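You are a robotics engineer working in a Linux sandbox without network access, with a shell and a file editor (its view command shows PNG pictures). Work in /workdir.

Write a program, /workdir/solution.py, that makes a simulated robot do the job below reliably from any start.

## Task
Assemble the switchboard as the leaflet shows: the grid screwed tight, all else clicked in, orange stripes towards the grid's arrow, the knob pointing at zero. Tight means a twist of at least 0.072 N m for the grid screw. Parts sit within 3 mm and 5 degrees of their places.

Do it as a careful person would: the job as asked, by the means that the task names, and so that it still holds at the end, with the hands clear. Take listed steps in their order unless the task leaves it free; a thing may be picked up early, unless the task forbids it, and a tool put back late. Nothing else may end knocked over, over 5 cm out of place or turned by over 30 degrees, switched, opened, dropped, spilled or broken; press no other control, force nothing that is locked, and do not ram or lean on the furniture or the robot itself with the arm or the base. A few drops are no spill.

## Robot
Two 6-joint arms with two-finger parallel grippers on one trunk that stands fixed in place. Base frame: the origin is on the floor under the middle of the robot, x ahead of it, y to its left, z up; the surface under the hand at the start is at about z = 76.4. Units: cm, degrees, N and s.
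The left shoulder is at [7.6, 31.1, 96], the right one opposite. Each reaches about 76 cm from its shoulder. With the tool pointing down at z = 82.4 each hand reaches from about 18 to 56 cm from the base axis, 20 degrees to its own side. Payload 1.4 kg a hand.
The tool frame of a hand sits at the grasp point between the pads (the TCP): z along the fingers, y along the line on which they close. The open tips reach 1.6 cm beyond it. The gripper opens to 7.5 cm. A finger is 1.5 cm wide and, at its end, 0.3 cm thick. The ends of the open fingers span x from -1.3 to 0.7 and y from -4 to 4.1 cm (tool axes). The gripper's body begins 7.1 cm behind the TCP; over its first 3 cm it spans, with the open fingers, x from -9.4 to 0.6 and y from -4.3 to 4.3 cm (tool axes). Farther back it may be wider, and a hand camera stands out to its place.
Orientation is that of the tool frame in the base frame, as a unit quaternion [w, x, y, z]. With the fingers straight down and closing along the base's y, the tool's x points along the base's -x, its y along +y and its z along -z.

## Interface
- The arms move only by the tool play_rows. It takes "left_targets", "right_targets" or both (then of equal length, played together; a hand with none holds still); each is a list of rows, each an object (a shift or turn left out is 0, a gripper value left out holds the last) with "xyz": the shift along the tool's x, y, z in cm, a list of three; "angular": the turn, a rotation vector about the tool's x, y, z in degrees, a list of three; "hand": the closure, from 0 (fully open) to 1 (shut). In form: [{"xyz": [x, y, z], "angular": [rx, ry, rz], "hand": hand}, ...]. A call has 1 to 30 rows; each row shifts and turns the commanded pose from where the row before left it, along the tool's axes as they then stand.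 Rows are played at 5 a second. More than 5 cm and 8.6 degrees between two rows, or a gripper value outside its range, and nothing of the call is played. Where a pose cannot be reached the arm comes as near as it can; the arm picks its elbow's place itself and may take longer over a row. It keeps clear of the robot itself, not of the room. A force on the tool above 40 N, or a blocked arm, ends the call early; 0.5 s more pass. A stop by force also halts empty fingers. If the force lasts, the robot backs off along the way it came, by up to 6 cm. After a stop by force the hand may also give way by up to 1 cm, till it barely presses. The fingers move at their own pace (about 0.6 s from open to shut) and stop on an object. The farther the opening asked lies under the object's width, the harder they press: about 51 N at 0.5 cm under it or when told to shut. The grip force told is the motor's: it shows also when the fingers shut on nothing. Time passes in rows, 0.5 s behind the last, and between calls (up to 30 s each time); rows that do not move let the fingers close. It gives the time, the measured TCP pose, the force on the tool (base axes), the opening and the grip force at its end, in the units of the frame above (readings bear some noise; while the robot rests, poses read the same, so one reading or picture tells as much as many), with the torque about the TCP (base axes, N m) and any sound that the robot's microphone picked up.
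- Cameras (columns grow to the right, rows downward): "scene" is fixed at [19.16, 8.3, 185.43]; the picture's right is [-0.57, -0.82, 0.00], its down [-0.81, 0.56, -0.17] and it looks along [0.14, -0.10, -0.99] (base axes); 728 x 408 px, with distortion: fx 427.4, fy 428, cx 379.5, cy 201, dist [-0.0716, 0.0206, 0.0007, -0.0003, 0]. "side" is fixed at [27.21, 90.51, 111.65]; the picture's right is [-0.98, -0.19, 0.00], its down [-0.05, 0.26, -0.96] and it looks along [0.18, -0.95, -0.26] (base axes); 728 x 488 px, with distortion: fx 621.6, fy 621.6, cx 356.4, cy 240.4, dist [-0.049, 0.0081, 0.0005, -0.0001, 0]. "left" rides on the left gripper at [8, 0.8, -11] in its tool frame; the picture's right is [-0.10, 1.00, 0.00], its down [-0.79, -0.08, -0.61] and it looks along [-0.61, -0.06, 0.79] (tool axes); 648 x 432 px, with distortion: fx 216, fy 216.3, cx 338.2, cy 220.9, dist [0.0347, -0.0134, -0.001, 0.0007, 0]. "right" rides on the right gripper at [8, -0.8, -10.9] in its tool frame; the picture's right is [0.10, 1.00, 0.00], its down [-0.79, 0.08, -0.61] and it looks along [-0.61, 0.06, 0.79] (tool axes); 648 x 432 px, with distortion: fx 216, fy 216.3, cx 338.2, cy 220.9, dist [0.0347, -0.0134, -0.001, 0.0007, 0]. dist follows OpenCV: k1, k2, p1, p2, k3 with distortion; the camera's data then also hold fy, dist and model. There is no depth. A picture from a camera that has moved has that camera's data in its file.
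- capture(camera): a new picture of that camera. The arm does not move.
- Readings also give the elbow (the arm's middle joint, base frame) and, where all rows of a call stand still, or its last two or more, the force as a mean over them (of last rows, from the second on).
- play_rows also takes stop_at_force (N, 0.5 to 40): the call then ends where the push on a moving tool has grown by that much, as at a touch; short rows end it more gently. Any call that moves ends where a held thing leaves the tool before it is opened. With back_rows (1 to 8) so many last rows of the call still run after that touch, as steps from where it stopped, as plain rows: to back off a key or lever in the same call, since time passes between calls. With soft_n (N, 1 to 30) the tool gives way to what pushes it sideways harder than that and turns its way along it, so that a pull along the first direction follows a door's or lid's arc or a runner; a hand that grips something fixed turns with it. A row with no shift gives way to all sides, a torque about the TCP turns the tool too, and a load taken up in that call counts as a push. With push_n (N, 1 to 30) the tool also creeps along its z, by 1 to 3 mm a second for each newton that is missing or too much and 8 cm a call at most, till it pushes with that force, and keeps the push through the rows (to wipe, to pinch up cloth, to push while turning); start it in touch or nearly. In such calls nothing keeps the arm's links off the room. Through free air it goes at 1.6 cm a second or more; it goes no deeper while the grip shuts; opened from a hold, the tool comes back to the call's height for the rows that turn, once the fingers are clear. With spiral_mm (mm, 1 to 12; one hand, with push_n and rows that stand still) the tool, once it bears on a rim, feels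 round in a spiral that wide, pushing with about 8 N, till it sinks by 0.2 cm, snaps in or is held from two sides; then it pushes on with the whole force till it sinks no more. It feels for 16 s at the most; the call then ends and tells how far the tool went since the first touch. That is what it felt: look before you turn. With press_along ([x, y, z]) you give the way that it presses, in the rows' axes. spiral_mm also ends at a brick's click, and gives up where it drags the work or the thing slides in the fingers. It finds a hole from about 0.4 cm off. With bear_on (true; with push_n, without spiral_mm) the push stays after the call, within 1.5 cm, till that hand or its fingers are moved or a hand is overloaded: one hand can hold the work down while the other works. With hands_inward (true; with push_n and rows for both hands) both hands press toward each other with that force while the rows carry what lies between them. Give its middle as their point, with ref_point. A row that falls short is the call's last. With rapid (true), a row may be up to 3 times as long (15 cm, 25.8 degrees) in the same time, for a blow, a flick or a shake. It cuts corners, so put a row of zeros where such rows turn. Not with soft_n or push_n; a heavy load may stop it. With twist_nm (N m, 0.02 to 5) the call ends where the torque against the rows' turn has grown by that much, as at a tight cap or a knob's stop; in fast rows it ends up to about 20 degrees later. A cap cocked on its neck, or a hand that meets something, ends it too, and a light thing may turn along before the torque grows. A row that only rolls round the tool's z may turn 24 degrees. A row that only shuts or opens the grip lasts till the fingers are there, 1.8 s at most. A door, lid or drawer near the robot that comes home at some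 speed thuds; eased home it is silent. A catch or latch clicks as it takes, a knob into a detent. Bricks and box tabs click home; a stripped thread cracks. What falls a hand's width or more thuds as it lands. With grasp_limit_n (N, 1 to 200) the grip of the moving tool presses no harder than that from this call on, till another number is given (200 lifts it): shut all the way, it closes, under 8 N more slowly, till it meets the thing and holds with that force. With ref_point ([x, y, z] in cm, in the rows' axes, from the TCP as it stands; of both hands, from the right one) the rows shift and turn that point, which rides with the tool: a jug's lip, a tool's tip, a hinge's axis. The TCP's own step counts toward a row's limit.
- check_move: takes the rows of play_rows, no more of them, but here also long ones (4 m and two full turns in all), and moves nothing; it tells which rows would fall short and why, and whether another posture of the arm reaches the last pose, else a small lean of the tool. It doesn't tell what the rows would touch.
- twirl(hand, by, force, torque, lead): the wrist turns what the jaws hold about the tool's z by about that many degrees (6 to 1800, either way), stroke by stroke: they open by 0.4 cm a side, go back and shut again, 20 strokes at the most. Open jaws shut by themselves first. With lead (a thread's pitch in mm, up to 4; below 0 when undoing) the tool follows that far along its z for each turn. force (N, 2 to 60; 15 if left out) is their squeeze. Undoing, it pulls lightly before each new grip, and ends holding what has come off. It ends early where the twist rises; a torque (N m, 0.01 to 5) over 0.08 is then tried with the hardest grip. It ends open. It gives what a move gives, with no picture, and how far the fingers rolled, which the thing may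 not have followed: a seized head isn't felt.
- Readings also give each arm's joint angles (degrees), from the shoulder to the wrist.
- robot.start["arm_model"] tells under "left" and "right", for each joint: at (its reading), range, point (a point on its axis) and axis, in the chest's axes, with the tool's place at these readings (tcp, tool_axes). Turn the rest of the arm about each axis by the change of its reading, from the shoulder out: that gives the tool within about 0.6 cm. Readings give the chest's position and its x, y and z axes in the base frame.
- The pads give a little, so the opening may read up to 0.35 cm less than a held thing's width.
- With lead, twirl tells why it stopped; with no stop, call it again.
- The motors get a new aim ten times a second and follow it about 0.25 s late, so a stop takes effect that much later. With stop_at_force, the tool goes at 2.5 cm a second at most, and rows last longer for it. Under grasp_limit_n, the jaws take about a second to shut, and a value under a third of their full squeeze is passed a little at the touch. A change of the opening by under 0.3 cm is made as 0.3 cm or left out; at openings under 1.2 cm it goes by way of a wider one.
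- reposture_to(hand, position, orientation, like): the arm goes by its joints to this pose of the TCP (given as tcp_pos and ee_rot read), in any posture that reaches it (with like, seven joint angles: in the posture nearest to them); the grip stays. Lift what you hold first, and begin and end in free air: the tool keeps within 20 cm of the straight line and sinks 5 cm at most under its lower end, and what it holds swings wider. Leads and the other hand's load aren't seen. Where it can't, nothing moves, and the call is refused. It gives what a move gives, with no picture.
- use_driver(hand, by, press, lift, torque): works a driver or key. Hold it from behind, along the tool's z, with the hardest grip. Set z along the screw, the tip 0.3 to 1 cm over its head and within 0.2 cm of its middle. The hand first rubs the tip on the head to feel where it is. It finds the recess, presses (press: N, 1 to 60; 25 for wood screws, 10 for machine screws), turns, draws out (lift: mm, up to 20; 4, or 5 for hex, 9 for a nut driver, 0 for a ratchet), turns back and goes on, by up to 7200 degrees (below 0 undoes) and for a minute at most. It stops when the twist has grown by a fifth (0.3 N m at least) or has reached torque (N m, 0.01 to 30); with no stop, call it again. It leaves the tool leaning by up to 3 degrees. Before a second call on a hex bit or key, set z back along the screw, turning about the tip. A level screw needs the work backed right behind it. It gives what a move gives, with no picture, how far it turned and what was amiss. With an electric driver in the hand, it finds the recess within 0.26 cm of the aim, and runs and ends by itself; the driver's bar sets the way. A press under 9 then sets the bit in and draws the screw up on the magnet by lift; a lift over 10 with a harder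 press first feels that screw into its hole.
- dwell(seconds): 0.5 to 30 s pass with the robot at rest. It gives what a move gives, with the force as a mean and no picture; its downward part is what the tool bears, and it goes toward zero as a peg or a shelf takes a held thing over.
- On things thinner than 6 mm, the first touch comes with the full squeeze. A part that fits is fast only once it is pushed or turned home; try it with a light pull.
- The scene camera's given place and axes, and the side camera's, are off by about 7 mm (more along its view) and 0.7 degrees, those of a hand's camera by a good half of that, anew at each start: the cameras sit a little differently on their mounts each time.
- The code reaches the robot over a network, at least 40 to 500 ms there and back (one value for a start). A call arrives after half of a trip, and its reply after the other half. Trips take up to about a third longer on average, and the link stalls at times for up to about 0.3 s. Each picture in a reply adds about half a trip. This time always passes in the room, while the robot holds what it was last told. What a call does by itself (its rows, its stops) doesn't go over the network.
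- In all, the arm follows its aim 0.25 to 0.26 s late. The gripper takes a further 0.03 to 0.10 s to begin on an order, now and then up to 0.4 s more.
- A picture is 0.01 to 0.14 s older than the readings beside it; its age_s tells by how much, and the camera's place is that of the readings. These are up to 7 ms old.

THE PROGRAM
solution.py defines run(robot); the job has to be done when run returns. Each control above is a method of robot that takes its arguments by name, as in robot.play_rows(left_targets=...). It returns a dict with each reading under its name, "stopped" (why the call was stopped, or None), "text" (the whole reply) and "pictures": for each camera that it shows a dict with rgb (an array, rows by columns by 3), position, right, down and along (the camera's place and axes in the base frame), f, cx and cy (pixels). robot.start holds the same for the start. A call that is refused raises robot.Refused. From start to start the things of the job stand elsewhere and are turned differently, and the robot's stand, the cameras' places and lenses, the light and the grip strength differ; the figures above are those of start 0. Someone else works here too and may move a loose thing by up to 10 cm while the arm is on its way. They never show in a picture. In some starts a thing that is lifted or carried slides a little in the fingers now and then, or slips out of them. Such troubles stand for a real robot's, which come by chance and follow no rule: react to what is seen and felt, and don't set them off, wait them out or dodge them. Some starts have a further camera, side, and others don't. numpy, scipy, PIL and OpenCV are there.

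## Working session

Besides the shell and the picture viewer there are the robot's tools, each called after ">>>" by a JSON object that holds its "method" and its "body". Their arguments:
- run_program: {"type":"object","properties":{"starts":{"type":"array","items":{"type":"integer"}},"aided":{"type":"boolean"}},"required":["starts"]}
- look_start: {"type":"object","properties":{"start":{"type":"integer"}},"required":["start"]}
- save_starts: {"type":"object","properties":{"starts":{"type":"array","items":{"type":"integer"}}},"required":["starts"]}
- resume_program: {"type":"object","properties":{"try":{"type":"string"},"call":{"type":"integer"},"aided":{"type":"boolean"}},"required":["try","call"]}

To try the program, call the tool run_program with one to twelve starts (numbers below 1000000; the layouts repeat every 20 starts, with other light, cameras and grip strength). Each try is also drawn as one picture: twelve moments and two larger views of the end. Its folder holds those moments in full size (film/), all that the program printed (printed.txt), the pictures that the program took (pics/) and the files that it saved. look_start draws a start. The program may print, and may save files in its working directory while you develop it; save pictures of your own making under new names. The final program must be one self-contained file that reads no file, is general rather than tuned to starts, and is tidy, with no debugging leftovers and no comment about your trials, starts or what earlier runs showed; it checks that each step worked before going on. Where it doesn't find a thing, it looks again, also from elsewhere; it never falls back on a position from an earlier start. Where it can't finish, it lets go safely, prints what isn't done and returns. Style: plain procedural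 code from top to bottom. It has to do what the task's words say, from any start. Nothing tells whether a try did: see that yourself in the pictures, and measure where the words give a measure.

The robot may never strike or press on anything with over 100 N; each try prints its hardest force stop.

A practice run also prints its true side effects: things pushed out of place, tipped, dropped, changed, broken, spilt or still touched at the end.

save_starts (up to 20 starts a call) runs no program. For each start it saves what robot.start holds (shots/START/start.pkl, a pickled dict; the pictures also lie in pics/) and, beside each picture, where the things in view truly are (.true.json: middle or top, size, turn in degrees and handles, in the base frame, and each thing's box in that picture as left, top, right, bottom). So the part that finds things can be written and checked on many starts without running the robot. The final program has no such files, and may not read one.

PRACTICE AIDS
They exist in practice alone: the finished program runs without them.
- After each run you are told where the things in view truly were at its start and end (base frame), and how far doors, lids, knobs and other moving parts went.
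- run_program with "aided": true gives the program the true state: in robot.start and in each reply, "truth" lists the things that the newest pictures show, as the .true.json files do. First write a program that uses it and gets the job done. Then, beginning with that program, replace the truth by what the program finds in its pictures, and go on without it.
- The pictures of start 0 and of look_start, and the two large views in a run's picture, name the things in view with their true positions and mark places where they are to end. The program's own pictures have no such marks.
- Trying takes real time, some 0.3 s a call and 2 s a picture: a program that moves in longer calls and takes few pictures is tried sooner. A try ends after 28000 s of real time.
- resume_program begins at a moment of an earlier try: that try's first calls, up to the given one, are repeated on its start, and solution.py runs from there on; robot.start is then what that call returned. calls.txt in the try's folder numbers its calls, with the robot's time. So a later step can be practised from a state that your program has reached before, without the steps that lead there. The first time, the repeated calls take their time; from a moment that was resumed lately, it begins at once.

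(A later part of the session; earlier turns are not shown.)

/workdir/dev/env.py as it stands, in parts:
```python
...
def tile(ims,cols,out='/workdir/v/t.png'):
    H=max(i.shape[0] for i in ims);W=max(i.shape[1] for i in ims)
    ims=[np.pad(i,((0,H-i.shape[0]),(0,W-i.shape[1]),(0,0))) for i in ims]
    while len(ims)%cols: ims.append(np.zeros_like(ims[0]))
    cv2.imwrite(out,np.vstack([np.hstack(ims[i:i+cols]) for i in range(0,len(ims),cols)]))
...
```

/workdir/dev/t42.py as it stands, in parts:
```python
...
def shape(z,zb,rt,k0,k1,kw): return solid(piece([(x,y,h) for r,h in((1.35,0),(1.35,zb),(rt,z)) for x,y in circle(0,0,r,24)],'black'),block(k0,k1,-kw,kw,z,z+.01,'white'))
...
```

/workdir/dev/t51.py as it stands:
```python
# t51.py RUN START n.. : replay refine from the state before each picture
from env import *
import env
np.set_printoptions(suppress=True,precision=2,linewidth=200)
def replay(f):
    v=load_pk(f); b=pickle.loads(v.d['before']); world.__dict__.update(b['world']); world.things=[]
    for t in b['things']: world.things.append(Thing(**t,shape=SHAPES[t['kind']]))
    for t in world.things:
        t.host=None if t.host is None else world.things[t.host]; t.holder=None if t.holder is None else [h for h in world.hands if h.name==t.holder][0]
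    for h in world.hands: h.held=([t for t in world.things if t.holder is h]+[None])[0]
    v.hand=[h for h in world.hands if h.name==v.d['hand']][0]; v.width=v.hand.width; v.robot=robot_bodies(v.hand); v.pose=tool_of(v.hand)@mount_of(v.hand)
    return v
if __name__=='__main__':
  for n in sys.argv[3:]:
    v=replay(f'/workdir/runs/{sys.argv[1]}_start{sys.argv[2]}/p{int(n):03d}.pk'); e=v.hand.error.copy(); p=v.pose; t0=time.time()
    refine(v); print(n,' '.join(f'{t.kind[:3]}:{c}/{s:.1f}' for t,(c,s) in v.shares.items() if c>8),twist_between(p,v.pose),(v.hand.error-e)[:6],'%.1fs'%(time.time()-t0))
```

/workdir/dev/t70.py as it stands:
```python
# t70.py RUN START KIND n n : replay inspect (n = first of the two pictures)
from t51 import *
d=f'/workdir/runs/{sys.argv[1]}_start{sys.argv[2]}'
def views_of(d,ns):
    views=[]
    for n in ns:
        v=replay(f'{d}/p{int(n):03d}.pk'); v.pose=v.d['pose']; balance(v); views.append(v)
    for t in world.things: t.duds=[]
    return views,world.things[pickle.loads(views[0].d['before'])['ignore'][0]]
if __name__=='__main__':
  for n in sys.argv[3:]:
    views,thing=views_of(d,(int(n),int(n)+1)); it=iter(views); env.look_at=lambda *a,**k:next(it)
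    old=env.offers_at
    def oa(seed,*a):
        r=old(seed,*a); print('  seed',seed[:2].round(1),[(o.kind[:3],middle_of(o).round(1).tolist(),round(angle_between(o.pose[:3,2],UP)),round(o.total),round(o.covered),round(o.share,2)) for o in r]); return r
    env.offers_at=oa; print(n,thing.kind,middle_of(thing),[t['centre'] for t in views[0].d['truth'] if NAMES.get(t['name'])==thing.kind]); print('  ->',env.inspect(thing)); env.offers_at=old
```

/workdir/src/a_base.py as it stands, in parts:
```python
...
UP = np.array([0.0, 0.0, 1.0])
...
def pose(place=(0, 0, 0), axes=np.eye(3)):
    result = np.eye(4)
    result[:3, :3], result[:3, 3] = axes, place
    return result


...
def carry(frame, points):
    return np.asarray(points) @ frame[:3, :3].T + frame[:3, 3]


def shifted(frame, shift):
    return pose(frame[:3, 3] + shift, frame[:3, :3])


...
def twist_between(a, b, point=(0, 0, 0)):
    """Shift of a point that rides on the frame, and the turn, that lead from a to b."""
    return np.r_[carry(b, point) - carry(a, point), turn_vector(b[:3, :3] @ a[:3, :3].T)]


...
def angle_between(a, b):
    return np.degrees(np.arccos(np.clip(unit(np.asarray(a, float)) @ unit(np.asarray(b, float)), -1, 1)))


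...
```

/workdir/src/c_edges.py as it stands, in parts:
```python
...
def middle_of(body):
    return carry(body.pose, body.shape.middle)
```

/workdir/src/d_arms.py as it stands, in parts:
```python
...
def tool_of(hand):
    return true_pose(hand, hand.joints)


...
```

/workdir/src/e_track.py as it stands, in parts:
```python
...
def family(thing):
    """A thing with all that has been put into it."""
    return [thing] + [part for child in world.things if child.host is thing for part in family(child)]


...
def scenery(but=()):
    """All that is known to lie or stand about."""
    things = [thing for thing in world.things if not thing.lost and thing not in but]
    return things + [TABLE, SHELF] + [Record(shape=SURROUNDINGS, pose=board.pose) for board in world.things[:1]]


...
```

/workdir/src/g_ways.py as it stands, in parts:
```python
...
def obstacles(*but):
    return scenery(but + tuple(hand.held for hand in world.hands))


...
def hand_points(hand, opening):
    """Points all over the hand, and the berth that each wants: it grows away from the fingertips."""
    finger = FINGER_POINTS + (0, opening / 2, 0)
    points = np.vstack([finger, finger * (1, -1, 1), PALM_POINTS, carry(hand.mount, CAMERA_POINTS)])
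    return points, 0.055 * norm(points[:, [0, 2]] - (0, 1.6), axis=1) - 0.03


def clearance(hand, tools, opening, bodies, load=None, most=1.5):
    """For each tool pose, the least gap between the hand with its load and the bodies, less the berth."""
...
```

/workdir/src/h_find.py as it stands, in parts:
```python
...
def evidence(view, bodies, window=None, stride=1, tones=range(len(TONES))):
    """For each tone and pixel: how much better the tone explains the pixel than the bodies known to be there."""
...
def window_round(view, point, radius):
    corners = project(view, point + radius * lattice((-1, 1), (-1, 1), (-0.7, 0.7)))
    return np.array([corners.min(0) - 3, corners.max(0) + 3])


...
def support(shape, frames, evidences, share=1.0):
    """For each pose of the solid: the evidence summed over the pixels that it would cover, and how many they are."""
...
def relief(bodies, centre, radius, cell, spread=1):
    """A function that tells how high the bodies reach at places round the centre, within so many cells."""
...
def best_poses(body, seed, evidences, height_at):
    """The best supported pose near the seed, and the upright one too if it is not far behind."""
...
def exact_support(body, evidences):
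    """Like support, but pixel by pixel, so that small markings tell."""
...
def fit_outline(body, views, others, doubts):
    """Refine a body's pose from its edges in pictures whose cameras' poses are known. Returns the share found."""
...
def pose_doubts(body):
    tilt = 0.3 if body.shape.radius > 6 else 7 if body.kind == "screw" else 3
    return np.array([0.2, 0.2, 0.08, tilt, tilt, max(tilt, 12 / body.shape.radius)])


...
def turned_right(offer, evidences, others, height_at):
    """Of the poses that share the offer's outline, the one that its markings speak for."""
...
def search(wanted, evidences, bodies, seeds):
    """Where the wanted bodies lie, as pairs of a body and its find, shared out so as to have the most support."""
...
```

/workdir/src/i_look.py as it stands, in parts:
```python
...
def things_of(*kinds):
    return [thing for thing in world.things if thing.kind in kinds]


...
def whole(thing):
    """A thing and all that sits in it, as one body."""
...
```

```bash
cd /workdir/dev; cat > t71.py <<'E'
from t70 import *
views,thing=views_of(d,(int(sys.argv[3]),int(sys.argv[3])+1)); middle=middle_of(thing); body=whole(thing); others=scenery(family(thing))
E=[evidence(v,others,window_round(v,middle,body.shape.radius+2.5),1) for v in views]
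h=relief([b for b in others if b is not SHELF],middle,2+1.8*body.shape.radius,.2)
print('own pose',exact_support(Record(shape=thing.shape,pose=thing.pose),E),support(thing.shape,thing.pose[None],E))
for o in best_poses(body,middle,E,h):
    print(middle_of(o),angle_between(o.pose[:3,2],UP),o.total,o.covered); o=turned_right(o,E,others,h); print('  ',middle_of(o),angle_between(o.pose[:3,2],UP),o.total,o.covered,o.share)
o=Record(kind=thing.kind,shape=thing.shape,pose=thing.pose); print(fit_outline(o,views,others,pose_doubts(o)),twist_between(thing.pose,o.pose,thing.shape.middle))
ims=[]
for e in E:
    g=e.gains[np.r_[2*np.unique(thing.shape.paints),2*np.unique(thing.shape.paints)+1]].max(0); H,W=g.shape; x,y=e.low
    ims+= [cv2.resize(np.uint8(np.clip(e.view.rgb[y:y+H,x:x+W,::-1],0,255)),(400,400)),cv2.resize(cv2.cvtColor(np.uint8(np.clip(128+50*g,0,255)),cv2.COLOR_GRAY2BGR),(400,400))]
tile(ims,4)
E
python t71.py 040 12 151; ../fn edge_points edge_responses best_move; grep -n "slate\|fuse" ../src/b_models.py ../src/a_base.py
```

```text
own pose (np.float32(6937.205), 4346) (array([6858.35]), array([4359.43]))
[ 25.68 -28.42  79.03] 9.389995229857425 3304.3660888671875 5534.57421875
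   [ 25.68 -28.31  79.01] 9.054477024401097 2599.5 5495 0.1708542713567839
0.6583850931677019 [-0.05  0.02  0.01 -1.39 -0.14  0.69]
def edge_points(view, bodies, others, spacing):
    """Points along those edges of the bodies that should show, with the colour step expected across each."""
    eye, found = view.pose[:3, 3], []
    for index, body in enumerate(bodies):
        shape, to_camera = body.shape, inv(view.pose) @ body.pose
        facing = np.einsum("eij,ej->ei", shape.beside, carry(inv(body.pose), eye) - shape.edges[:, 0]) > 0
        crease = (shape.beside[:, 0] * shape.beside[:, 1]).sum(1) < 0.75
        edges = shape.edges[(facing[:, 0] != facing[:, 1]) | (facing.all(1) & crease)]
        ends = carry(to_camera, edges)
        shown = in_picture(view, ends).any(1) & (ends[..., 2] > 2).all(1)
        if not shown.any():
            continue
        edges, ends = edges[shown], ends[shown]
        length = norm(np.diff(pixels(view, ends), axis=1)[:, 0], axis=1) + 1e-6
        total = np.cumsum(length)
        step = min(spacing, max(1.5, total[-1] / 150))
        stops = np.arange(step / 2, total[-1], step)
        at = np.searchsorted(total, stops)
        way = edges[at, 1] - edges[at, 0]
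        found.append(np.c_[np.full(len(at), index), edges[at, 1] - way * ((total[at] - stops) / length[at])[:, None],
                           unit(way)])
    found = np.vstack(found + [np.zeros((0, 7))])
    marks = Record(body=found[:, 0].astype(int), point=found[:, 1:4], way=found[:, 4:])
    local, _, across = place_marks(view, bodies, marks)
    offsets = np.array([-2.2, -0.5, 0.5, 2.2])[:, None, None] * np.c_[across / view.focal, np.zeros(len(local))]
    rays = (local / local[:, 2:] + offsets).reshape(-1, 3) @ view.pose[:3, :3].T
    depth, which, paint, normal = cast(bodies + others, eye, rays)
    depth, which, paint = depth.reshape(4, -1), which.reshape(4, -1), paint.reshape(4, -1)
    colour = COLOURS[paint] + np.log(np.interp(normal[:, 2], (-1, 0, 1), (0.35, 0.62, 1))).reshape(4, -1, 1)
    steps = stress_hue(np.diff(colour, axis=0))
    steps[:, (paint[1:3] == PAINT["steel"]).all(0)] = 0
    size = norm(steps, axis=2)
    slack = 0.1 + local[:, 2] * 3 / view.focal[0]
    own = ((which[1:3] == marks.body) & (np.abs(depth[1:3] - local[:, 2]) < slack)).any(0)
    good = (own & (depth[1:3].min(0) > local[:, 2] - slack) & in_picture(view, local) & (size[1] > 0.22)
            & (np.maximum(size[0], size[2]) < 0.7 * size[1]) & (paint != PAINT["other"]).all(0))
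    shiny = (paint[1:3] == PAINT["steel"]).any(0) & np.isin(paint[1:3], (PAINT["wood"], PAINT["cloth"])).any(0)
    steps[1, shiny] -= steps[1, shiny].mean(1, keepdims=True)
    return Record(body=marks.body[good], point=marks.point[good], way=marks.way[good], step=steps[1][good])

def edge_responses(view, spots, across, step, reach):
    """How well each place within reach across each edge shows the expected step, and the peaks' exact places."""
    along = np.c_[across[:, 1], -across[:, 0]]
    line = spots[:, None] + np.arange(-reach - 2, reach + 3)[:, None] * across[:, None]
    profile = (sum(sample(view.rgb, line + k * along[:, None]) for k in (-1.2, 0, 1.2)) / 3 + 10) ** GAMMA
    change = profile[:, 2:] - profile[:, :-2]
    weight = stress_hue(unit(step))[:, None] / ((profile[:, 3:-1] + profile[:, 1:-3]) * GAMMA / 2)
    before, here, after = ((change[:, k:k + 2 * reach + 1] * weight).sum(2) for k in range(3))
    peak = (here >= before) & (here > after)
    exact = np.arange(-reach, reach + 1) + np.where(peak, (after - before) / (2 * (2 * here - before - after) + 1e-9), 0)
    strength = np.clip(here / (0.3 * np.minimum(norm(step, axis=1), 1.0)[:, None] + 0.04), 0, 1.5)
    return strength, peak, exact

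def best_move(strength, peak, exact, slopes, state, scale, pixel_doubt=0.8):
    """The state, in units of its doubt, that best fits the edges near the edge points. Stray edges weigh little."""
    rows, change = np.arange(len(slopes)), np.zeros(len(state))
    for _ in range(5):
        miss = exact - (slopes @ change)[:, None]
        chosen = (peak * strength / (1 + (miss / (1.5 * scale)) ** 2)).argmax(1)
        miss, sure = miss[rows, chosen], np.minimum((peak * strength)[rows, chosen], 1)
        weight = (sure / (1 + (miss / scale) ** 2) / pixel_doubt) ** 2
        normal = slopes.T @ (slopes * weight[:, None]) + np.eye(len(state))
        change += np.linalg.solve(normal, slopes.T @ (weight * miss) - state - change)
    return state + change, normal, (np.abs(miss) < 0.9) & (sure > 0.35)

../src/b_models.py:55:    return solid(slab(D['mbx'], half_y - D['mby'], 0, D['mbz'], "slate"), slab(D['mx'], half_y, D['mbz'], D['mz'], paint), *details)
../src/b_models.py:69:        fuse=module_shape(D['my'], "black", slab(D['fx'], D['fy'], z, D['fz'], "slate")),
../src/a_base.py:84:              black=(60, 61, 63, 0.025, 0.25, 0.45), slate=(84, 85, 88, 0.025, 0.2, 0.4),
```

View /workdir/v/t.png

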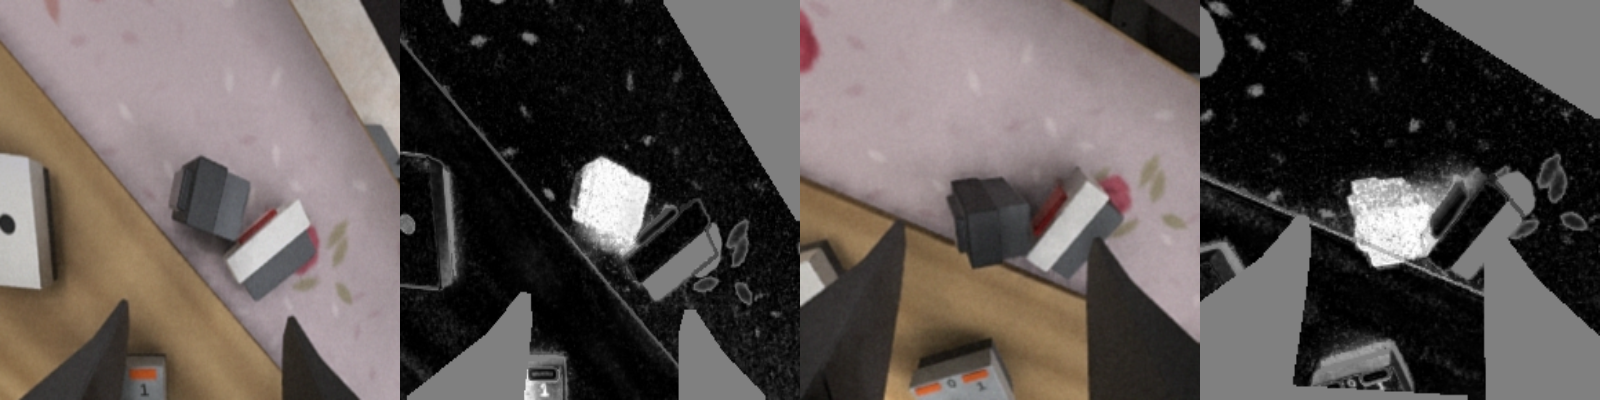

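```bash
cd /workdir; L=34 ./sec 040 16 screw 1; echo; L=26 ./sec 040 16 screw 2; echo; L=12 ./sec 040 16 tighten 1;  L=12 ./sec 040 16 tighten 2
```

```text
c85 FIT screw
c87 afresh board [0.2 -0.08 -0. 0. -0. -0.59] 88/0.84
c87 . p35 r ind:30/0.4 
c89 inspect True screw[56.1, -21.1, 77.7] yaw -64 tilt 76 TRUE d[-0.03 -0.01 -0.] yaw 155 tilt 78
c89 plan right stage cost 5.1 tilt 24 hold 100 w0.8 open 2.4 pad [0.15 1.35] away [0. 0. 3.5] rest [38.71 8.23 77.45] 78
c91 afresh box [0.19 0.16 0. -0. 0. -0.56] 51/0.74
c91 refit 0.71 cov 118 [0.02 -0.15 0.06 0.04 -0.01 -1.39]
c93 refit 0.73 cov 130 [0.04 -0.04 -0.02 0.05 0.04 1.12]
c96 take True w 0.78 g 56.1 slip [0.03 0. -0. 0. 0.1 0.] TRUE d[0.02 0.27 -0.1] yaw 152 tilt 77
c102 set_down screw[38.6, 9.0, 77.6] yaw 100 tilt 78
c107 inspect True screw[38.7, 8.8, 77.5] yaw 95 tilt 81 TRUE d[-0.09 -0.16 0.13] yaw -47 tilt 78
c107 plan left HOME cost 2.0 tilt 49 hold 32 w0.8 open 2.4 pad [0.52 1.42] away [0. 0. 3.5]
c109 refit 0.58 cov 106 [-0.04 -0.16 0.18 0.23 0.06 0.]
c111 afresh box [-0.13 0.08 0. 0. 0. 0.59] 35/0.82
c111 . p43 l roc:111/0.0 MISSED rocker 
c111 refit 0.67 cov 97 [0.02 -0.01 0.01 -0.08 0.05 -0.]
c116 take True w 0.78 g 56.1 slip [-0.05 0. -0.06 0. 0.23 0.] TRUE d[-0.54 0.13 -0.04] yaw -45 tilt 78
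c118 refit 0.87 cov 79 [-0.02 -0.03 0.04 0. 0. 0.]
c121 press 4 False F [-0. 1. 2.] h 0.53
c122 felt TRUE d[0.01 0.01 -0.06] yaw 123 tilt 5
c125 refit 0.85 cov 81 [0.02 0. 0. 0. 0. 0.]
c128 refit 0.87 cov 85 [-0. -0.01 0.01 0. 0. 0.]
c128 line_up True off [0. 0.1 1.07 0.21 0.08 0.17] TRUE d[-0.07 -0.01 0.] yaw 123 tilt 4
c131 press 4 False F [0. 1. 3.] h 0.37
c133 put_home True off [0. -0. -0. 0. -0. -0.] TRUE d[7.18 2.87 -3.42] yaw 13 tilt 78
c133 FIT screw -> True cpu 43

c133 FIT screw
c138 inspect True screw[52.6, -23.6, 77.6] yaw -2 tilt 75 TRUE d[-0.27 -0.21 0.12] yaw -42 tilt 78
c138 plan right stage cost 5.5 tilt 17 hold 92 w0.8 open 2.4 pad [0.15 1.35] away [0. 0. 3.5] rest [41.71 0.73 77.45] 78
c140 refit 0.42 cov 114 [0.04 -0.04 -0.03 -0.01 -0.26 0.55]
c140 sight FAILED screw None
c141 take False w 2.38 g 0.0 moved [0. -0. 0. -0. -0. -0.] TRUE d[-0.28 -0.2 0.12] yaw -42 tilt 78
c145 inspect True screw[52.6, -23.6, 77.6] yaw -3 tilt 75 TRUE d[-0.21 -0.19 0.1] yaw -42 tilt 78
c145 plan right stage cost 5.7 tilt 21 hold 96 w0.8 open 2.4 pad [0.15 1.35] away [0. 0. 3.5] rest [41.71 0.73 77.45] 78
c147 refit 0.67 cov 119 [0.05 -0.02 -0.01 -0.03 -0.1 1.4]
c149 refit 0.58 cov 131 [0.04 -0.02 -0.04 0.05 -0.08 -3.04]
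c154 take True w 0.78 g 56.3 slip [0.07 0. 0.06 0. 0.29 0.] TRUE d[-0.37 -0.06 0.06] yaw -42 tilt 78
c160 set_down screw[41.6, 1.5, 77.6] yaw 100 tilt 78
c164 inspect True screw[41.8, 1.3, 77.5] yaw 101 tilt 77 TRUE d[0.05 -0.3 0.12] yaw 63 tilt 78
c164 plan left HOME cost 2.6 tilt 45 hold 32 w0.8 open 2.4 pad [0.52 1.42] away [0. 0. 3.5]
c167 refit 0.74 cov 103 [-0.09 -0.15 0.14 0.15 0.1 -0.]
c169 . p58 l roc:62/0.0 MISSED rocker 
c169 refit 0.88 cov 96 [-0.06 0.02 0.03 -0.32 -0.1 0.]
c172 take True w 0.78 g 56.2 slip [-0.02 0. -0.04 0. -0.08 0.] TRUE d[0.15 -0.08 -0.04] yaw 65 tilt 79
c174 refit 0.78 cov 73 [0.05 0. -0. 0. 0. 0.]
c177 press 4 False F [-1. 0. 2.] h 0.72
c178 felt TRUE d[-0.22 -0.05 -0.08] yaw -72 tilt 4
c181 refit 0.83 cov 97 [-0.01 0.01 -0.01 0. 0. 0.]
c184 refit 0.81 cov 83 [-0. -0.01 -0.03 0. 0. 0.]
c184 line_up True off [-0.01 -0.09 1.2 -0.34 0.13 -0.06] TRUE d[-0.15 -0.04 0.02] yaw -72 tilt 4
c189 press 4 False F [-1. 1. 3.] h 0.19
c191 put_home True off [0. 0. 0. -0. -0. 0.] TRUE d[-0.06 0.07 0.02] yaw -81 tilt 0

c191 TIGHTEN
c191 stroke left 7.0 53.0 -162.0
c205 turned (8, 360, 5, 0.12) None total 0 (79.1, -87.0) (77.6, -77.0) (81.0, -172.0)
c205 seek box
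c210 seek -> True
c210 box[33.5, -12.3, 79.2] yaw 4 tilt 0 TRUE d[0. 0. 0.] yaw 4 tilt 0
c213 stroke right 7.0 153.0 -67.0
c216 afresh box [0.24 -0.02 -0.02 0.07 -0.02 0.12] 753/0.75
c226 turned (8, 360, 5, 0.12) None total 0 (79.1, -87.0) (77.6, -77.0) (81.0, -172.0)
c226 seek box
c228 afresh socket [0.14 -0.08 -0. -0.05 0.01 -0.26] 54/0.75
c230 seek -> True
c246 TIGHTEN
c246 stroke right 7.0 130.0 -90.0
c249 afresh box [-0.11 0.11 0.01 -0.01 0.01 0.71] 455/0.74
c342 turned (8, 360, 5, 0.12) True total 2170 (79.1, -88.0) (77.6, -77.0) (80.5, -174.0)
c351 turned (2.5, 45, 9, 0.17) True total 2191 (79.1, -88.0) (77.6, -77.0) (80.5, 178.0)
c360 turned (2.5, 25, 9, 0.12) True total 2193 (79.1, -88.0) (77.6, -77.0) (80.5, 177.0)
c360 TIGHTEN -> True box[33.3, -12.1, 79.2] yaw 3 tilt 0 TRUE d[0.02 0.14 -0.49] yaw -92 tilt 0
```

```bash
cd /workdir; for s in 22 5 6 7 10 11 12 13 14 16 17 18; do awk -v S=$s '/FIT screw$/{p=1} /FIT screw ->/{p=0} p&&/plan .* HOME/{match($0,/hold [0-9]+/); hold=substr($0,RSTART,RLENGTH); match($0,/pad \[[^]]*\]/); pad=substr($0,RSTART,RLENGTH); hs=""} p&&/press [0-9]+ /{hs=hs" "$NF} p&&/line_up/{match($0,/off \[[^]]*\]/); off=substr($0,RSTART,RLENGTH); match($0,/TRUE.*/); lu=substr($0,RSTART,RLENGTH)} p&&/put_home/{match($0,/TRUE.*/); print S, hold, pad, "|", off, lu, "| h" hs, "|", substr($0,RSTART,RLENGTH)}' runs/040_start$s/log.txt; done | sed -E 's/ +/ /g; s/\[ /[/g; s/ \]/]/g; s/yaw -?[0-9]+ //g; s/TRUE //g'; grep -n "screw" src/b_models.py
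```

```text
22 hold 20 pad [0.1 1.08] | off [-0.01 -0.05 1.05 0.04 0.06 -0.11] d[0.04 0.03 -0.03] tilt 1 | h 0.81 0.09 | d[-0.2 -0.02 0.02] tilt 0
22 hold 20 pad [0.1 1.08] | off [-0. 0.12 1.17 0.14 0.04 0.09] d[-0.09 -0.02 -0.07] tilt 12 | h 0.68 0.16 | d[0.01 0.1 -0.01] tilt 0
5 hold 28 pad [0.52 1.42] | off [0.02 -0.02 1.12 0.21 0.44 0.16] d[-0.02 0.03 -0.] tilt 5 | h 0.82 0.13 | d[-0.13 0.1 0.02] tilt 0
5 hold 20 pad [0.1 1.08] | off [-0.03 0.13 1.14 0.34 0.03 0.11] d[0.06 -0.03 -0.02] tilt 1 | h 0.78 0.17 | d[-0.2 0.09 0.02] tilt 0
6 hold 28 pad [0.52 1.42] | off [-0.02 0.11 1.16 0.19 -0.01 -0.28] d[-0.04 -0.04 0.04] tilt 0 | h 0.69 0.23 | d[0.05 0.06 0.] tilt 0
7 hold 32 pad [0.1 1.08] | off [0.05 -0.09 1.26 -0.28 -0.26 -0.02] d[-0.04 -0. -0.05] tilt 3 | h 0.77 0.15 | d[0.01 -0.09 0.01] tilt 0
7 hold 32 pad [0.1 1.08] | off [0.07 0. 1.21 0.25 -0.26 0.21] d[0.05 0.03 -0.02] tilt 2 | h 0.71 0.18 | d[0.01 0.03 -0.01] tilt 0
10 hold 32 pad [0.52 1.42] | off [-0.02 0.04 1.2 0.26 0.18 0.08] d[0.01 0.05 -0.12] tilt 3 | h 0.68 0.50 0.49 0.47 0.49 0.48 0.46 0.51 0.53 0.83 0.45 0.48 0.78 0.80 0.81 0.81 0.80 0.52 0.80 0.53 0.53 0.49 0.49 0.51 0.51 0.51 0.59 | d[0.9 0.44 -0.19] tilt 3
10 hold 28 pad [0.52 1.42] | off [0.05 -0.02 1.13 0.13 0.34 -0.05] d[0.07 0.05 -0.02] tilt 1 | h 0.57 0.32 | d[0.08 0.12 0.01] tilt 0
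10 hold 28 pad [0.52 1.42] | off [-0.03 -0.02 1.15 0.11 -0. 0.09] d[0.09 0.01 -0.03] tilt 0 | h 0.75 0.33 | d[-1. 15.7 0.02] tilt 0
11 hold 20 pad [0.1 1.08] | off [-0.03 -0.01 1.13 0.27 0.17 -0.31] d[-0.07 0.11 0.] tilt 10 | h 0.73 0.16 | d[-0.1 -0.1 0.03] tilt 0
11 hold 40 pad [0.52 1.42] | off [0.25 0.21 -2.7 6.33 -17.68 16.17] d[12.84 -3.87 -0.65] tilt 78 | h | d[12.84 -3.87 -0.65] tilt 78
12 hold 28 pad [0.4 1.22] | off [-0.1 -0.1 1.03 0.06 0.21 -0.14] d[0.01 0.06 -0.02] tilt 2 | h 0.82 0.15 | d[0.02 0.06 0.01] tilt 0
12 hold 20 pad [0.1 1.08] | off [0.02 0.01 1.12 -0.15 -0.1 -0.27] d[0.07 -0.03 0.09] tilt 1 | h 0.69 0.08 | d[-0.01 0.08 0.01] tilt 0
13 hold 36 pad [0.1 1.08] | off [-0. -0.01 1.16 0.16 0.2 0.06] d[-0.07 -0.04 -0.06] tilt 1 | h 0.73 0.09 | d[-0.11 -0.05 -0.] tilt 0
14 hold 28 pad [0.1 1.08] | off [0.03 -0.03 1.17 0.18 0.07 0.] d[0.09 0.13 0.] tilt 3 | h 0.70 0.76 0.15 | d[0.02 -0.01 -0.02] tilt 0
14 hold 32 pad [0.1 1.08] | off [0.02 -0.01 1.17 0.23 0.18 0.13] d[0.07 0.04 -0.04] tilt 2 | h 0.69 0.21 | d[-0.01 -0.08 0.03] tilt 0
16 hold 32 pad [0.52 1.42] | off [0. 0.1 1.07 0.21 0.08 0.17] d[-0.07 -0.01 0.] tilt 4 | h 0.53 0.37 | d[7.18 2.87 -3.42] tilt 78
16 hold 32 pad [0.52 1.42] | off [-0.01 -0.09 1.2 -0.34 0.13 -0.06] d[-0.15 -0.04 0.02] tilt 4 | h 0.72 0.19 | d[-0.06 0.07 0.02] tilt 0
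17 hold 20 pad [0.1 1.08] | off [0.05 0.11 1.24 0.21 0.06 -0.21] d[0.09 0.04 0.04] tilt 2 | h 0.68 0.07 | d[-0.1 -0.06 -0.02] tilt 0
17 hold 16 pad [0.1 1.08] | off [-0.07 0.09 1.14 0.21 0.01 0.] d[-0.03 -0.04 0.08] tilt 7 | h 0.79 0.07 | d[-0. -0.05 0.02] tilt 0
18 hold 16 pad [0.1 1.08] | off [-0.04 -0.08 1.1 -0.05 0.05 0.12] d[-0.06 0.04 -0.09] tilt 4 | h 0.70 0.17 | d[0.1 0.06 0.01] tilt 0
18 hold 20 pad [0.1 1.08] | off [-0.08 0.04 1.16 -0.09 0.01 0.06] d[0.08 -0.07 -0.03] tilt 1 | h 0.73 0.22 | d[0.01 0.08 0.03] tilt 0
78:        screw=solid(disc(0, 0, D['cr'], D['cz'], D['ct'], "steel"), disc(0, 0, D['cs'], 0, D['cz'], "steel")),
```

```bash
cd /workdir; L=14 ./sec 040 10 tighten 1;  L=12 ./sec 040 10 tighten 2; grep -E "FIT .* ->" runs/040_start10/log.txt | cut -c1-50
```

```text
c347 TIGHTEN
c347 stroke right 7.0 152.0 -68.0
c349 . p74 r box:153/0.0 gri:638/0.0 MISSED box grid 
c349 seek box
c353 seek -> True
c353 box[42.4, -11.6, 79.2] yaw 15 tilt 0 TRUE d[0. -0. 0.] yaw 15 tilt 0
c356 afresh indicator [0.12 -0.05 0. 0.01 -0.03 2.52] 111/0.56
c356 stroke left 7.0 60.0 -155.0
c454 turned (8, 360, 5, 0.12) True total 2165 (79.1, -76.0) (80.5, -24.0) (78.0, -172.0)
c462 turned (2.5, 45, 9, 0.17) True total 2191 (79.1, -76.0) (80.5, -27.0) (78.0, -172.0)
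c471 turned (2.5, 25, 9, 0.12) True total 2214 (79.1, -76.0) (80.5, -35.0) (78.0, -75.0)
c471 TIGHTEN -> True box[42.8, -11.8, 79.2] yaw 15 tilt 0 TRUE d[-0.07 -0.08 -0.48] yaw 56 tilt 0
c471 TIGHTEN
c471 stroke right 7.0 131.0 -89.0
c474 afresh indicator [-0.02 0.04 -0. -0.03 -0.04 -2.05] 82/0.74
c483 turned (8, 360, 5, 0.12) None total 0 (79.1, -76.0) (80.5, -35.0) (78.0, -76.0)
c483 seek box
c487 seek -> True
c487 box[42.8, -12.2, 79.2] yaw 14 tilt 0 TRUE d[-0. 0. 0.] yaw 14 tilt 0
c490 stroke right 7.0 130.0 -90.0
c501 turned (8, 360, 5, 0.12) None total 0 (79.1, -76.0) (80.5, -35.0) (78.0, -76.0)
c501 seek box
c505 seek -> True
c505 box[42.8, -12.2, 79.2] yaw 14 tilt 0 TRUE d[-0. 0. 0.] yaw 14 tilt 0
  175 c87   FIT grid -> True cpu 32
  538 c300  FIT screw -> True cpu 57
  618 c347  FIT screw -> True cpu 69
 1040 c554  FIT rocker -> True cpu 92
 1095 c589  FIT rocker -> True cpu 95
 1154 c621  FIT rocker -> True cpu 100
 1343 c720  FIT rocker -> False cpu 153
 1490 c790  FIT fuse -> True cpu 182
 1605 c861  FIT indicator -> True cpu 194
 1654 c891  FIT socket -> True cpu 200
 1704 c920  FIT regulator -> True cpu 205
 1770 c965  FIT knob -> True cpu 211
```

```bash
cd /workdir; L=200 ./sec 040 10 screw 1 | grep -n "" | sed -n '14,62p' | cut -c1-130 | grep -v "afresh"; grep -E "^ *[0-9]+ c(1[5-9][0-9]|2[0-9][0-9]) .*\. p" runs/040_start10/log.txt | awk '{printf "%s:%s ",$2,$4}'
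```

```text
14:c119 refit 0.85 cov 96 [0.03 -0.03 0.07 0. 0. 0.]
15:c122 press 4 False F [-1. 0. 2.] h 0.68
16:c123 felt TRUE d[-0.17 0.27 -0.05] yaw 61 tilt 5
17:c125 refit 0.81 cov 89 [-0.01 -0. 0.04 0. 0. 0.]
18:c127 refit 0.82 cov 84 [-0. 0. 0.02 0. 0. 0.]
19:c130 refit 0.80 cov 87 [0.01 -0.01 0.03 0. 0. 0.]
20:c130 line_up True off [-0.03 -0.02 1.21 0.04 0.07 0.17] TRUE d[0.13 0.02 -0.1] yaw 59 tilt 4
21:c135 press 4 False F [-1. 1. 4.] h 0.50
22:c141 press 4 False F [-1. 0. 4.] h 0.49
23:c147 press 4 False F [-1. -0. 4.] h 0.47
24:c153 press 4 False F [-1. 0. 4.] h 0.49
25:c159 press 4 False F [-1. 0. 3.] h 0.48
26:c165 press 4 False F [-1. 0. 3.] h 0.46
27:c167 press 4 False F [-1. 1. 4.] h 0.51
28:c168 said: the right tool went since the first touch: [0.05, 0.05, -0.03]
29:c168 press 8 spiral_mm False F [-0. 0. 8.] h 0.53
30:c171 refit 0.84 cov 86 [0.01 -0.01 0.05 0. 0. 0.]
31:c174 press 4 False F [-1. -0. 3.] h 0.83
32:c175 felt TRUE d[-0.15 0.15 -0.05] yaw 61 tilt 3
33:c178 refit 0.82 cov 101 [-0. -0. 0.05 0. 0. 0.]
34:c181 refit 0.81 cov 85 [-0. 0. 0.03 0. 0. 0.]
35:c181 line_up True off [-0.07 0.06 1.21 -0.05 0.05 0.19] TRUE d[0.07 0.02 -0.12] yaw 61 tilt 3
36:c185 press 4 False F [-1. 0. 4.] h 0.45
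37:c191 press 4 False F [-1. 0. 3.] h 0.48
38:c197 press 4 False F [-1. 1. 4.] h 0.78
39:c202 press 4 False F [-1. 1. 4.] h 0.80
40:c208 press 4 False F [-1. 1. 4.] h 0.81
41:c214 press 4 False F [-2. 0. 4.] h 0.81
42:c216 press 4 False F [-1. 1. 4.] h 0.80
43:c217 said: the right tool went since the first touch: [-0.13, -0.24, -0.04]
44:c217 press 8 spiral_mm False F [-0. 0. 8.] h 0.52
45:c220 refit 0.85 cov 86 [0.01 -0. 0.04 0. 0. 0.]
46:c223 press 4 False F [-1. 0. 2.] h 0.80
47:c224 felt TRUE d[0.09 0.09 -0.08] yaw 61 tilt 3
48:c227 refit 0.81 cov 101 [0.01 -0.01 0.04 0. 0. 0.]
49:c230 refit 0.80 cov 94 [-0. 0.01 0.04 0. 0. 0.]
50:c230 line_up True off [-0.02 0.04 1.2 0.26 0.18 0.08] TRUE d[0.01 0.05 -0.12] yaw 62 tilt 3
51:c235 press 4 False F [-1. 1. 4.] h 0.53
52:c241 press 4 False F [-1. 0. 4.] h 0.53
53:c246 press 4 False F [-1. -0. 3.] h 0.49
54:c252 press 4 False F [-1. 1. 4.] h 0.49
55:c258 press 4 False F [-1. 0. 4.] h 0.51
56:c264 press 4 False F [-1. 0. 3.] h 0.51
57:c266 press 4 False F [-1. 0. 4.] h 0.51
58:c267 said: the right tool went since the first touch: [0.01, -0.04, -0.03]
59:c267 press 8 spiral_mm False F [-0. 1. 8.] h 0.59
60:c268 put_home False off [-1.03 -0.44 0.67 -0.25 -0.68 -44.49] TRUE d[0.9 0.44 -0.19] yaw 60 tilt 3
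61:c274 set_down screw[32.6, 4.5, 77.6] yaw -131 tilt 78
62:c278 inspect True screw[32.6, 4.5, 77.6] yaw -136 tilt 77 TRUE d[0.09 -0.09 0.09] yaw 6 tilt 78
c171:p48 c178:p49 c181:p50 c220:p51 c227:p52 c230:p53 c270:p54 c276:p55 c278:p56 c280:p57 c282:p58 c287:p59 c293:p60 c295:p61 
```

```bash
cd /workdir/dev; ../fn clearance hand_points finger_shape | head -70; cat > t72.py <<'E'
# protrusion of held screws at line-up
from t51 import *
import re
for s in (22,5,6,7,10,11,12,13,14,16,17,18):
    L=open(f'/workdir/runs/040_start{s}/log.txt').read().split('\n'); inscrew=False
    for i,l in enumerate(L):
        if l.endswith('FIT screw'): inscrew=True
        if 'FIT screw ->' in l: inscrew=False
        m=re.search(r'\. p(\d+) ',l)
        if m: last=int(m.group(1))
        if inscrew and 'line_up True' in l:
            v=replay(f'/workdir/runs/040_start{s}/p{last:03d}.pk'); h=v.hand; sc=h.held; tool=tool_of(h); G=things_of('grid')[0]
            pts,berth=hand_points(h,h.width); P=carry(tool,pts); low=(P[:,2]-berth).min()
            # drop till the hand meets something
            drops=np.arange(0,2,.02); c=clearance(h,np.array([shifted(tool,-d*UP) for d in drops]),h.width,obstacles(sc)); k=np.argmax(c<0)
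            tip=carry(inv(G.pose),sc.pose[:3,3])
            nxt=[x.split()[-1] for x in L[i+1:i+3] if 'press' in x]
            print(s,last,'protr %.2f'%(low-sc.pose[2,3]),'h at hand contact %.2f'%(tip[2]+.2-drops[k]),'head in tool',carry(inv(tool)@sc.pose,(0,0,1.4)),'tool x in grid',(inv(G.pose)@tool)[:2,0],'y %.0f'%tip[1],nxt)
E
python t72.py
```

```text
def clearance(hand, tools, opening, bodies, load=None, most=1.5):
    """For each tool pose, the least gap between the hand with its load and the bodies, less the berth."""
    points, berth = hand_points(hand, opening)
    if load is not None:
        carried = carry(load.grip, along_edges(load.shape.pieces, 2.5)[::1 + len(load.shape.pieces) // 4])
        points, berth = np.vstack([points, carried]), np.r_[berth, np.zeros(len(carried))]
    least = []
    for batch in np.array_split(tools, 1 + len(tools) // 200):
        placed = points @ np.swapaxes(batch[:, :3, :3], 1, 2) + batch[:, None, :3, 3]
        least.append((gaps(placed.reshape(-1, 3), bodies, most).reshape(len(batch), -1) - berth).min(1))
    return np.concatenate(least)

def hand_points(hand, opening):
    """Points all over the hand, and the berth that each wants: it grows away from the fingertips."""
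    finger = FINGER_POINTS + (0, opening / 2, 0)
    points = np.vstack([finger, finger * (1, -1, 1), PALM_POINTS, carry(hand.mount, CAMERA_POINTS)])
    return points, 0.055 * norm(points[:, [0, 2]] - (0, 1.6), axis=1) - 0.03

def finger_shape(side):
    tip = [(0.79, 0, 1.36), (0.6, 0, 1.62), (0.75, 0.18, 1.45), (-0.44, 0, 1.62), (-0.44, 0.18, 1.5), (-1.74, 0, 0.17)]
    waist = [(0.82, 0, -1.4), (0.82, 0.66, -1.4), (-2.75, 0, -1.4), (-2.75, 0.66, -1.4)]
    heel = [(x, y, z) for x in (0.9, -5.8) for y in (0, 2.75) for z in (-6.3, -7.9)]
    return solid(*[piece(np.multiply(points, (1, side, 1)), "black") for points in (tip + waist, waist + heel)])

22 42 protr 0.78 h at hand contact -0.08 head in tool [ 0.02 -0.    1.13] tool x in grid [ 0.66 -0.66] y 8 ['0.09']
22 50 protr 0.72 h at hand contact -0.01 head in tool [0.21 0.01 1.13] tool x in grid [ 0.47 -0.81] y -8 ['0.16']
5 53 protr 0.82 h at hand contact -0.11 head in tool [0.61 0.   1.5 ] tool x in grid [ 0.63 -0.62] y 8 ['0.13']
5 61 protr 0.76 h at hand contact -0.05 head in tool [ 0.08 -0.01  1.13] tool x in grid [ 0.47 -0.81] y -8 ['0.17']
6 46 protr 0.67 h at hand contact 0.05 head in tool [ 0.53 -0.    1.31] tool x in grid [-0.23 -0.85] y 8 ['0.23']
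7 41 protr 0.68 h at hand contact 0.02 head in tool [ 0.1  -0.    1.09] tool x in grid [-0.6  0.6] y 8 ['0.15']
7 48 protr 0.71 h at hand contact -0.07 head in tool [ 0.19 -0.    1.07] tool x in grid [-0.6 -0.6] y -8 ['0.18']
10 47 protr 0.48 h at hand contact 0.23 head in tool [0.72 0.01 1.26] tool x in grid [ 0.6 -0.6] y 8 ['0.50', '0.49']
10 50 protr 0.45 h at hand contact 0.26 head in tool [0.75 0.02 1.24] tool x in grid [ 0.6 -0.6] y 8 ['0.45', '0.48']
10 53 protr 0.42 h at hand contact 0.28 head in tool [0.78 0.01 1.22] tool x in grid [ 0.6 -0.6] y 8 ['0.53', '0.53']
10 61 protr 0.61 h at hand contact 0.10 head in tool [0.61 0.   1.27] tool x in grid [ 0.63 -0.63] y 8 ['0.32']
10 73 protr 0.67 h at hand contact 0.05 head in tool [0.59 0.01 1.33] tool x in grid [ 0.23 -0.85] y -8 ['0.33']
11 40 protr 0.73 h at hand contact -0.03 head in tool [ 0.01 -0.    1.07] tool x in grid [0.47 0.81] y 8 ['0.16']
12 54 protr 0.70 h at hand contact 0.00 head in tool [ 0.4  -0.01  1.27] tool x in grid [-0.44 -0.77] y 8 ['0.15']
12 61 protr 0.74 h at hand contact -0.03 head in tool [ 0.06 -0.    1.09] tool x in grid [ 0.47 -0.81] y -8 ['0.08']
13 41 protr 0.69 h at hand contact -0.03 head in tool [0.19 0.   1.05] tool x in grid [-0.57 -0.57] y 8 ['0.09']
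14 43 protr 0.64 h at hand contact 0.07 head in tool [ 0.16 -0.    1.  ] tool x in grid [-0.62 -0.62] y 8 ['0.76', '0.15']
14 53 protr 0.64 h at hand contact 0.07 head in tool [0.18 0.   1.  ] tool x in grid [-0.82 -0.22] y -8 ['0.21']
16 46 protr 0.48 h at hand contact 0.24 head in tool [ 0.62 -0.02  1.18] tool x in grid [-0.6 -0.6] y 8 ['0.37']
16 61 protr 0.71 h at hand contact -0.01 head in tool [ 0.53 -0.01  1.41] tool x in grid [0.85 0.  ] y -8 ['0.19']
17 42 protr 0.75 h at hand contact -0.05 head in tool [0.19 0.01 1.15] tool x in grid [ 0.81 -0.47] y 8 ['0.07']
17 50 protr 0.79 h at hand contact -0.09 head in tool [0.08 0.   1.13] tool x in grid [ 0.48 -0.83] y -8 ['0.07']
18 41 protr 0.72 h at hand contact -0.01 head in tool [0.06 0.   1.05] tool x in grid [-0.68  0.68] y 8 ['0.17']
18 48 protr 0.79 h at hand contact -0.08 head in tool [ 0.01 -0.    1.13] tool x in grid [ 0.47 -0.81] y -8 ['0.22']
```

```bash
cd /workdir; L=22 ./sec 040 16 fuse; echo; L=16 ./sec 040 16 indicator; echo; L=30 ./sec 040 10 rocker 4
```

```text
c509 FIT fuse
c514 afresh indicator [0.02 0.03 -0.01 0.02 -0.01 -1.54] 72/0.65
c514 inspect True fuse[31.4, -27.7, 78.6] yaw -90 tilt 87 TRUE d[0.02 0.01 0.07] yaw 90 tilt 90
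c514 plan right stage cost 6.9 tilt 3 hold 84 w4.6 open 6.2 pad [0.1 1.08] away [0. 0. 3.5] rest [40.67 1.42 78.52] 90
c524 afresh fuse [0.21 0.01 -0.13 0.05 -1.29 0.01] 92/0.62
c524 take True w 4.51 g 55.6 slip [-0.14 0. 0.12 -0.04 -1.15 -0.01] TRUE d[-0.07 0.03 0.24] yaw 139 tilt 90
c526 . p119 r fus:94/0.5 
c530 set_down fuse[39.1, 1.5, 78.5] yaw -93 tilt 90
c534 inspect False fuse[39.1, 1.5, 78.5] yaw -93 tilt 90 TRUE d[-0.1 0.13 0.06] yaw 75 tilt 90
c534 seek fuse
c538 seek -> True
c538 fuse[39.1, 1.5, 78.6] yaw -94 tilt 87 TRUE d[-0.06 0.07 -0.05] yaw 75 tilt 90
c542 inspect False fuse[39.1, 1.5, 78.6] yaw -94 tilt 87 TRUE d[-0.11 0.1 -0.05] yaw 75 tilt 90
c542 seek fuse
c550 seek -> True
c550 fuse[15.3, 12.8, 78.1] yaw 92 tilt 174 TRUE d[23.72 -11.17 0.51] yaw 75 tilt 90
c552 inspect False fuse[15.3, 12.8, 78.1] yaw 92 tilt 174 TRUE d[23.73 -11.16 0.51] yaw 75 tilt 90
c552 seek fuse
c556 seek -> True
c556 fuse[39.1, 1.5, 78.7] yaw -94 tilt 87 TRUE d[-0.06 0.07 -0.08] yaw 75 tilt 90
c560 inspect False fuse[39.1, 1.5, 78.7] yaw -94 tilt 87 TRUE d[-0.09 0.09 -0.08] yaw 75 tilt 90
c560 seek fuse

c569 FIT indicator
c574 inspect True indicator[20.9, -32.3, 78.1] yaw -148 tilt 90 TRUE d[0.13 -0.02 0.05] yaw -66 tilt 92
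c574 plan NONE
c576 . p142 r roc:34/0.4 
c578 inspect True indicator[20.9, -32.3, 78.2] yaw 32 tilt 90 TRUE d[0.16 -0.02 0.01] yaw -66 tilt 92
c578 plan NONE
c582 inspect True indicator[20.9, -32.3, 78.2] yaw 32 tilt 90 TRUE d[0.17 -0. 0.] yaw -66 tilt 92
c582 plan NONE
c586 inspect True indicator[20.9, -32.3, 78.2] yaw 32 tilt 88 TRUE d[0.19 -0.06 0.] yaw -66 tilt 92
c586 plan NONE
c590 inspect True indicator[20.9, -32.3, 78.2] yaw 32 tilt 90 TRUE d[0.16 -0.03 0.03] yaw -66 tilt 92
c590 plan NONE
c590 FIT indicator -> False cpu 134

c621 FIT rocker
c626 inspect False rocker[38.2, 19.7, 79.0] yaw 0 tilt 0 TRUE d[7.07 -3.58 -0.01] yaw -0 tilt 0
c626 seek rocker
c630 seek -> True
c630 rocker[45.4, 15.9, 79.0] yaw -0 tilt 1 TRUE d[-0.11 0.09 -0.05] yaw -0 tilt 0
c634 inspect True rocker[45.4, 15.9, 79.0] yaw -0 tilt 1 TRUE d[-0.01 0.07 -0.05] yaw -0 tilt 0
c634 plan left HOME cost 3.7 tilt 37 hold 36 w4.6 open 6.2 pad [0.4 1.22] away [0. 0. 3.5]
c642 take True w 4.51 g 57.9 slip [0.03 -0.02 -0.01 -0.08 -0.2 -0.19] TRUE d[-0.08 0.15 -0.01] yaw -1 tilt 0
c651 . p134 l roc:56/0.7 roc:66/0.4 
c651 line_up True off [0.08 -0.08 1.91 0.07 -0.19 0.04] TRUE d[-0.08 0.05 0.03] yaw 15 tilt 1
c654 press 4 False F [-1. 1. 4.] h 0.92
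c655 press 10 False F [-1. 2. 7.] h 0.54
c656 press 19 False F [-2. 3. 14.] h 0.32
c657 press 30 False F [-4. 6. 24.] h -0.03
c658 press 3 False F [-1. 1. 9.] h 0.31
c667 press 30 False F [-3. 4. 21.] z 82.96
c678 . p135 l box:107/0.0 gri:316/0.0 roc:35/0.0 roc:78/0.0 roc:194/0.0 MISSED box grid rocker rocker rocker 
c678 click_in False TRUE d[0.18 0.01 0.24] yaw 15 tilt 5
c682 afresh box [-1.17 0.08 0.02 -0.04 0.02 2.27] 631/0.45
c682 afresh indicator [0.08 -0.04 -0. -0.01 -0.01 3.56] 50/0.74
c682 . p136 r gri:287/0.4 roc:33/0.2 roc:47/0.0 MISSED rocker rocker 
c684 . p137 r box:220/0.0 gri:268/0.0 roc:61/0.0 roc:49/0.0 roc:54/0.0 roc:48/0.0 MISSED box grid rocker rocker rocker rocker 
c684 off_seat inf inf TRUE d[-0.01 0.09 0.26] yaw 18 tilt 5
c684 put_home False off [0.01 0.11 -0.03 0.26 -0.33 0.28] TRUE d[-0.01 0.09 0.26] yaw 18 tilt 5
c686 . p138 r box:218/0.0 gri:321/0.0 roc:31/0.0 roc:31/0.0 roc:44/0.0 MISSED box grid rocker rocker rocker 
c688 . p139 r gri:301/0.4 roc:35/0.2 roc:46/0.0 MISSED rocker rocker 
c688 inspect False rocker[46.5, -13.0, 81.2] yaw 18 tilt 0 TRUE d[-0.01 0.11 0.26] yaw 18 tilt 5
c688 seek rocker
c690 afresh indicator [-0.2 0.05 -0.03 -0. -0.02 -3.14] 102/0.63
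c690 . p140 r box:176/0.0 gri:189/0.0 roc:44/0.0 roc:38/0.0 roc:46/0.0 MISSED box grid rocker rocker rocker 
```

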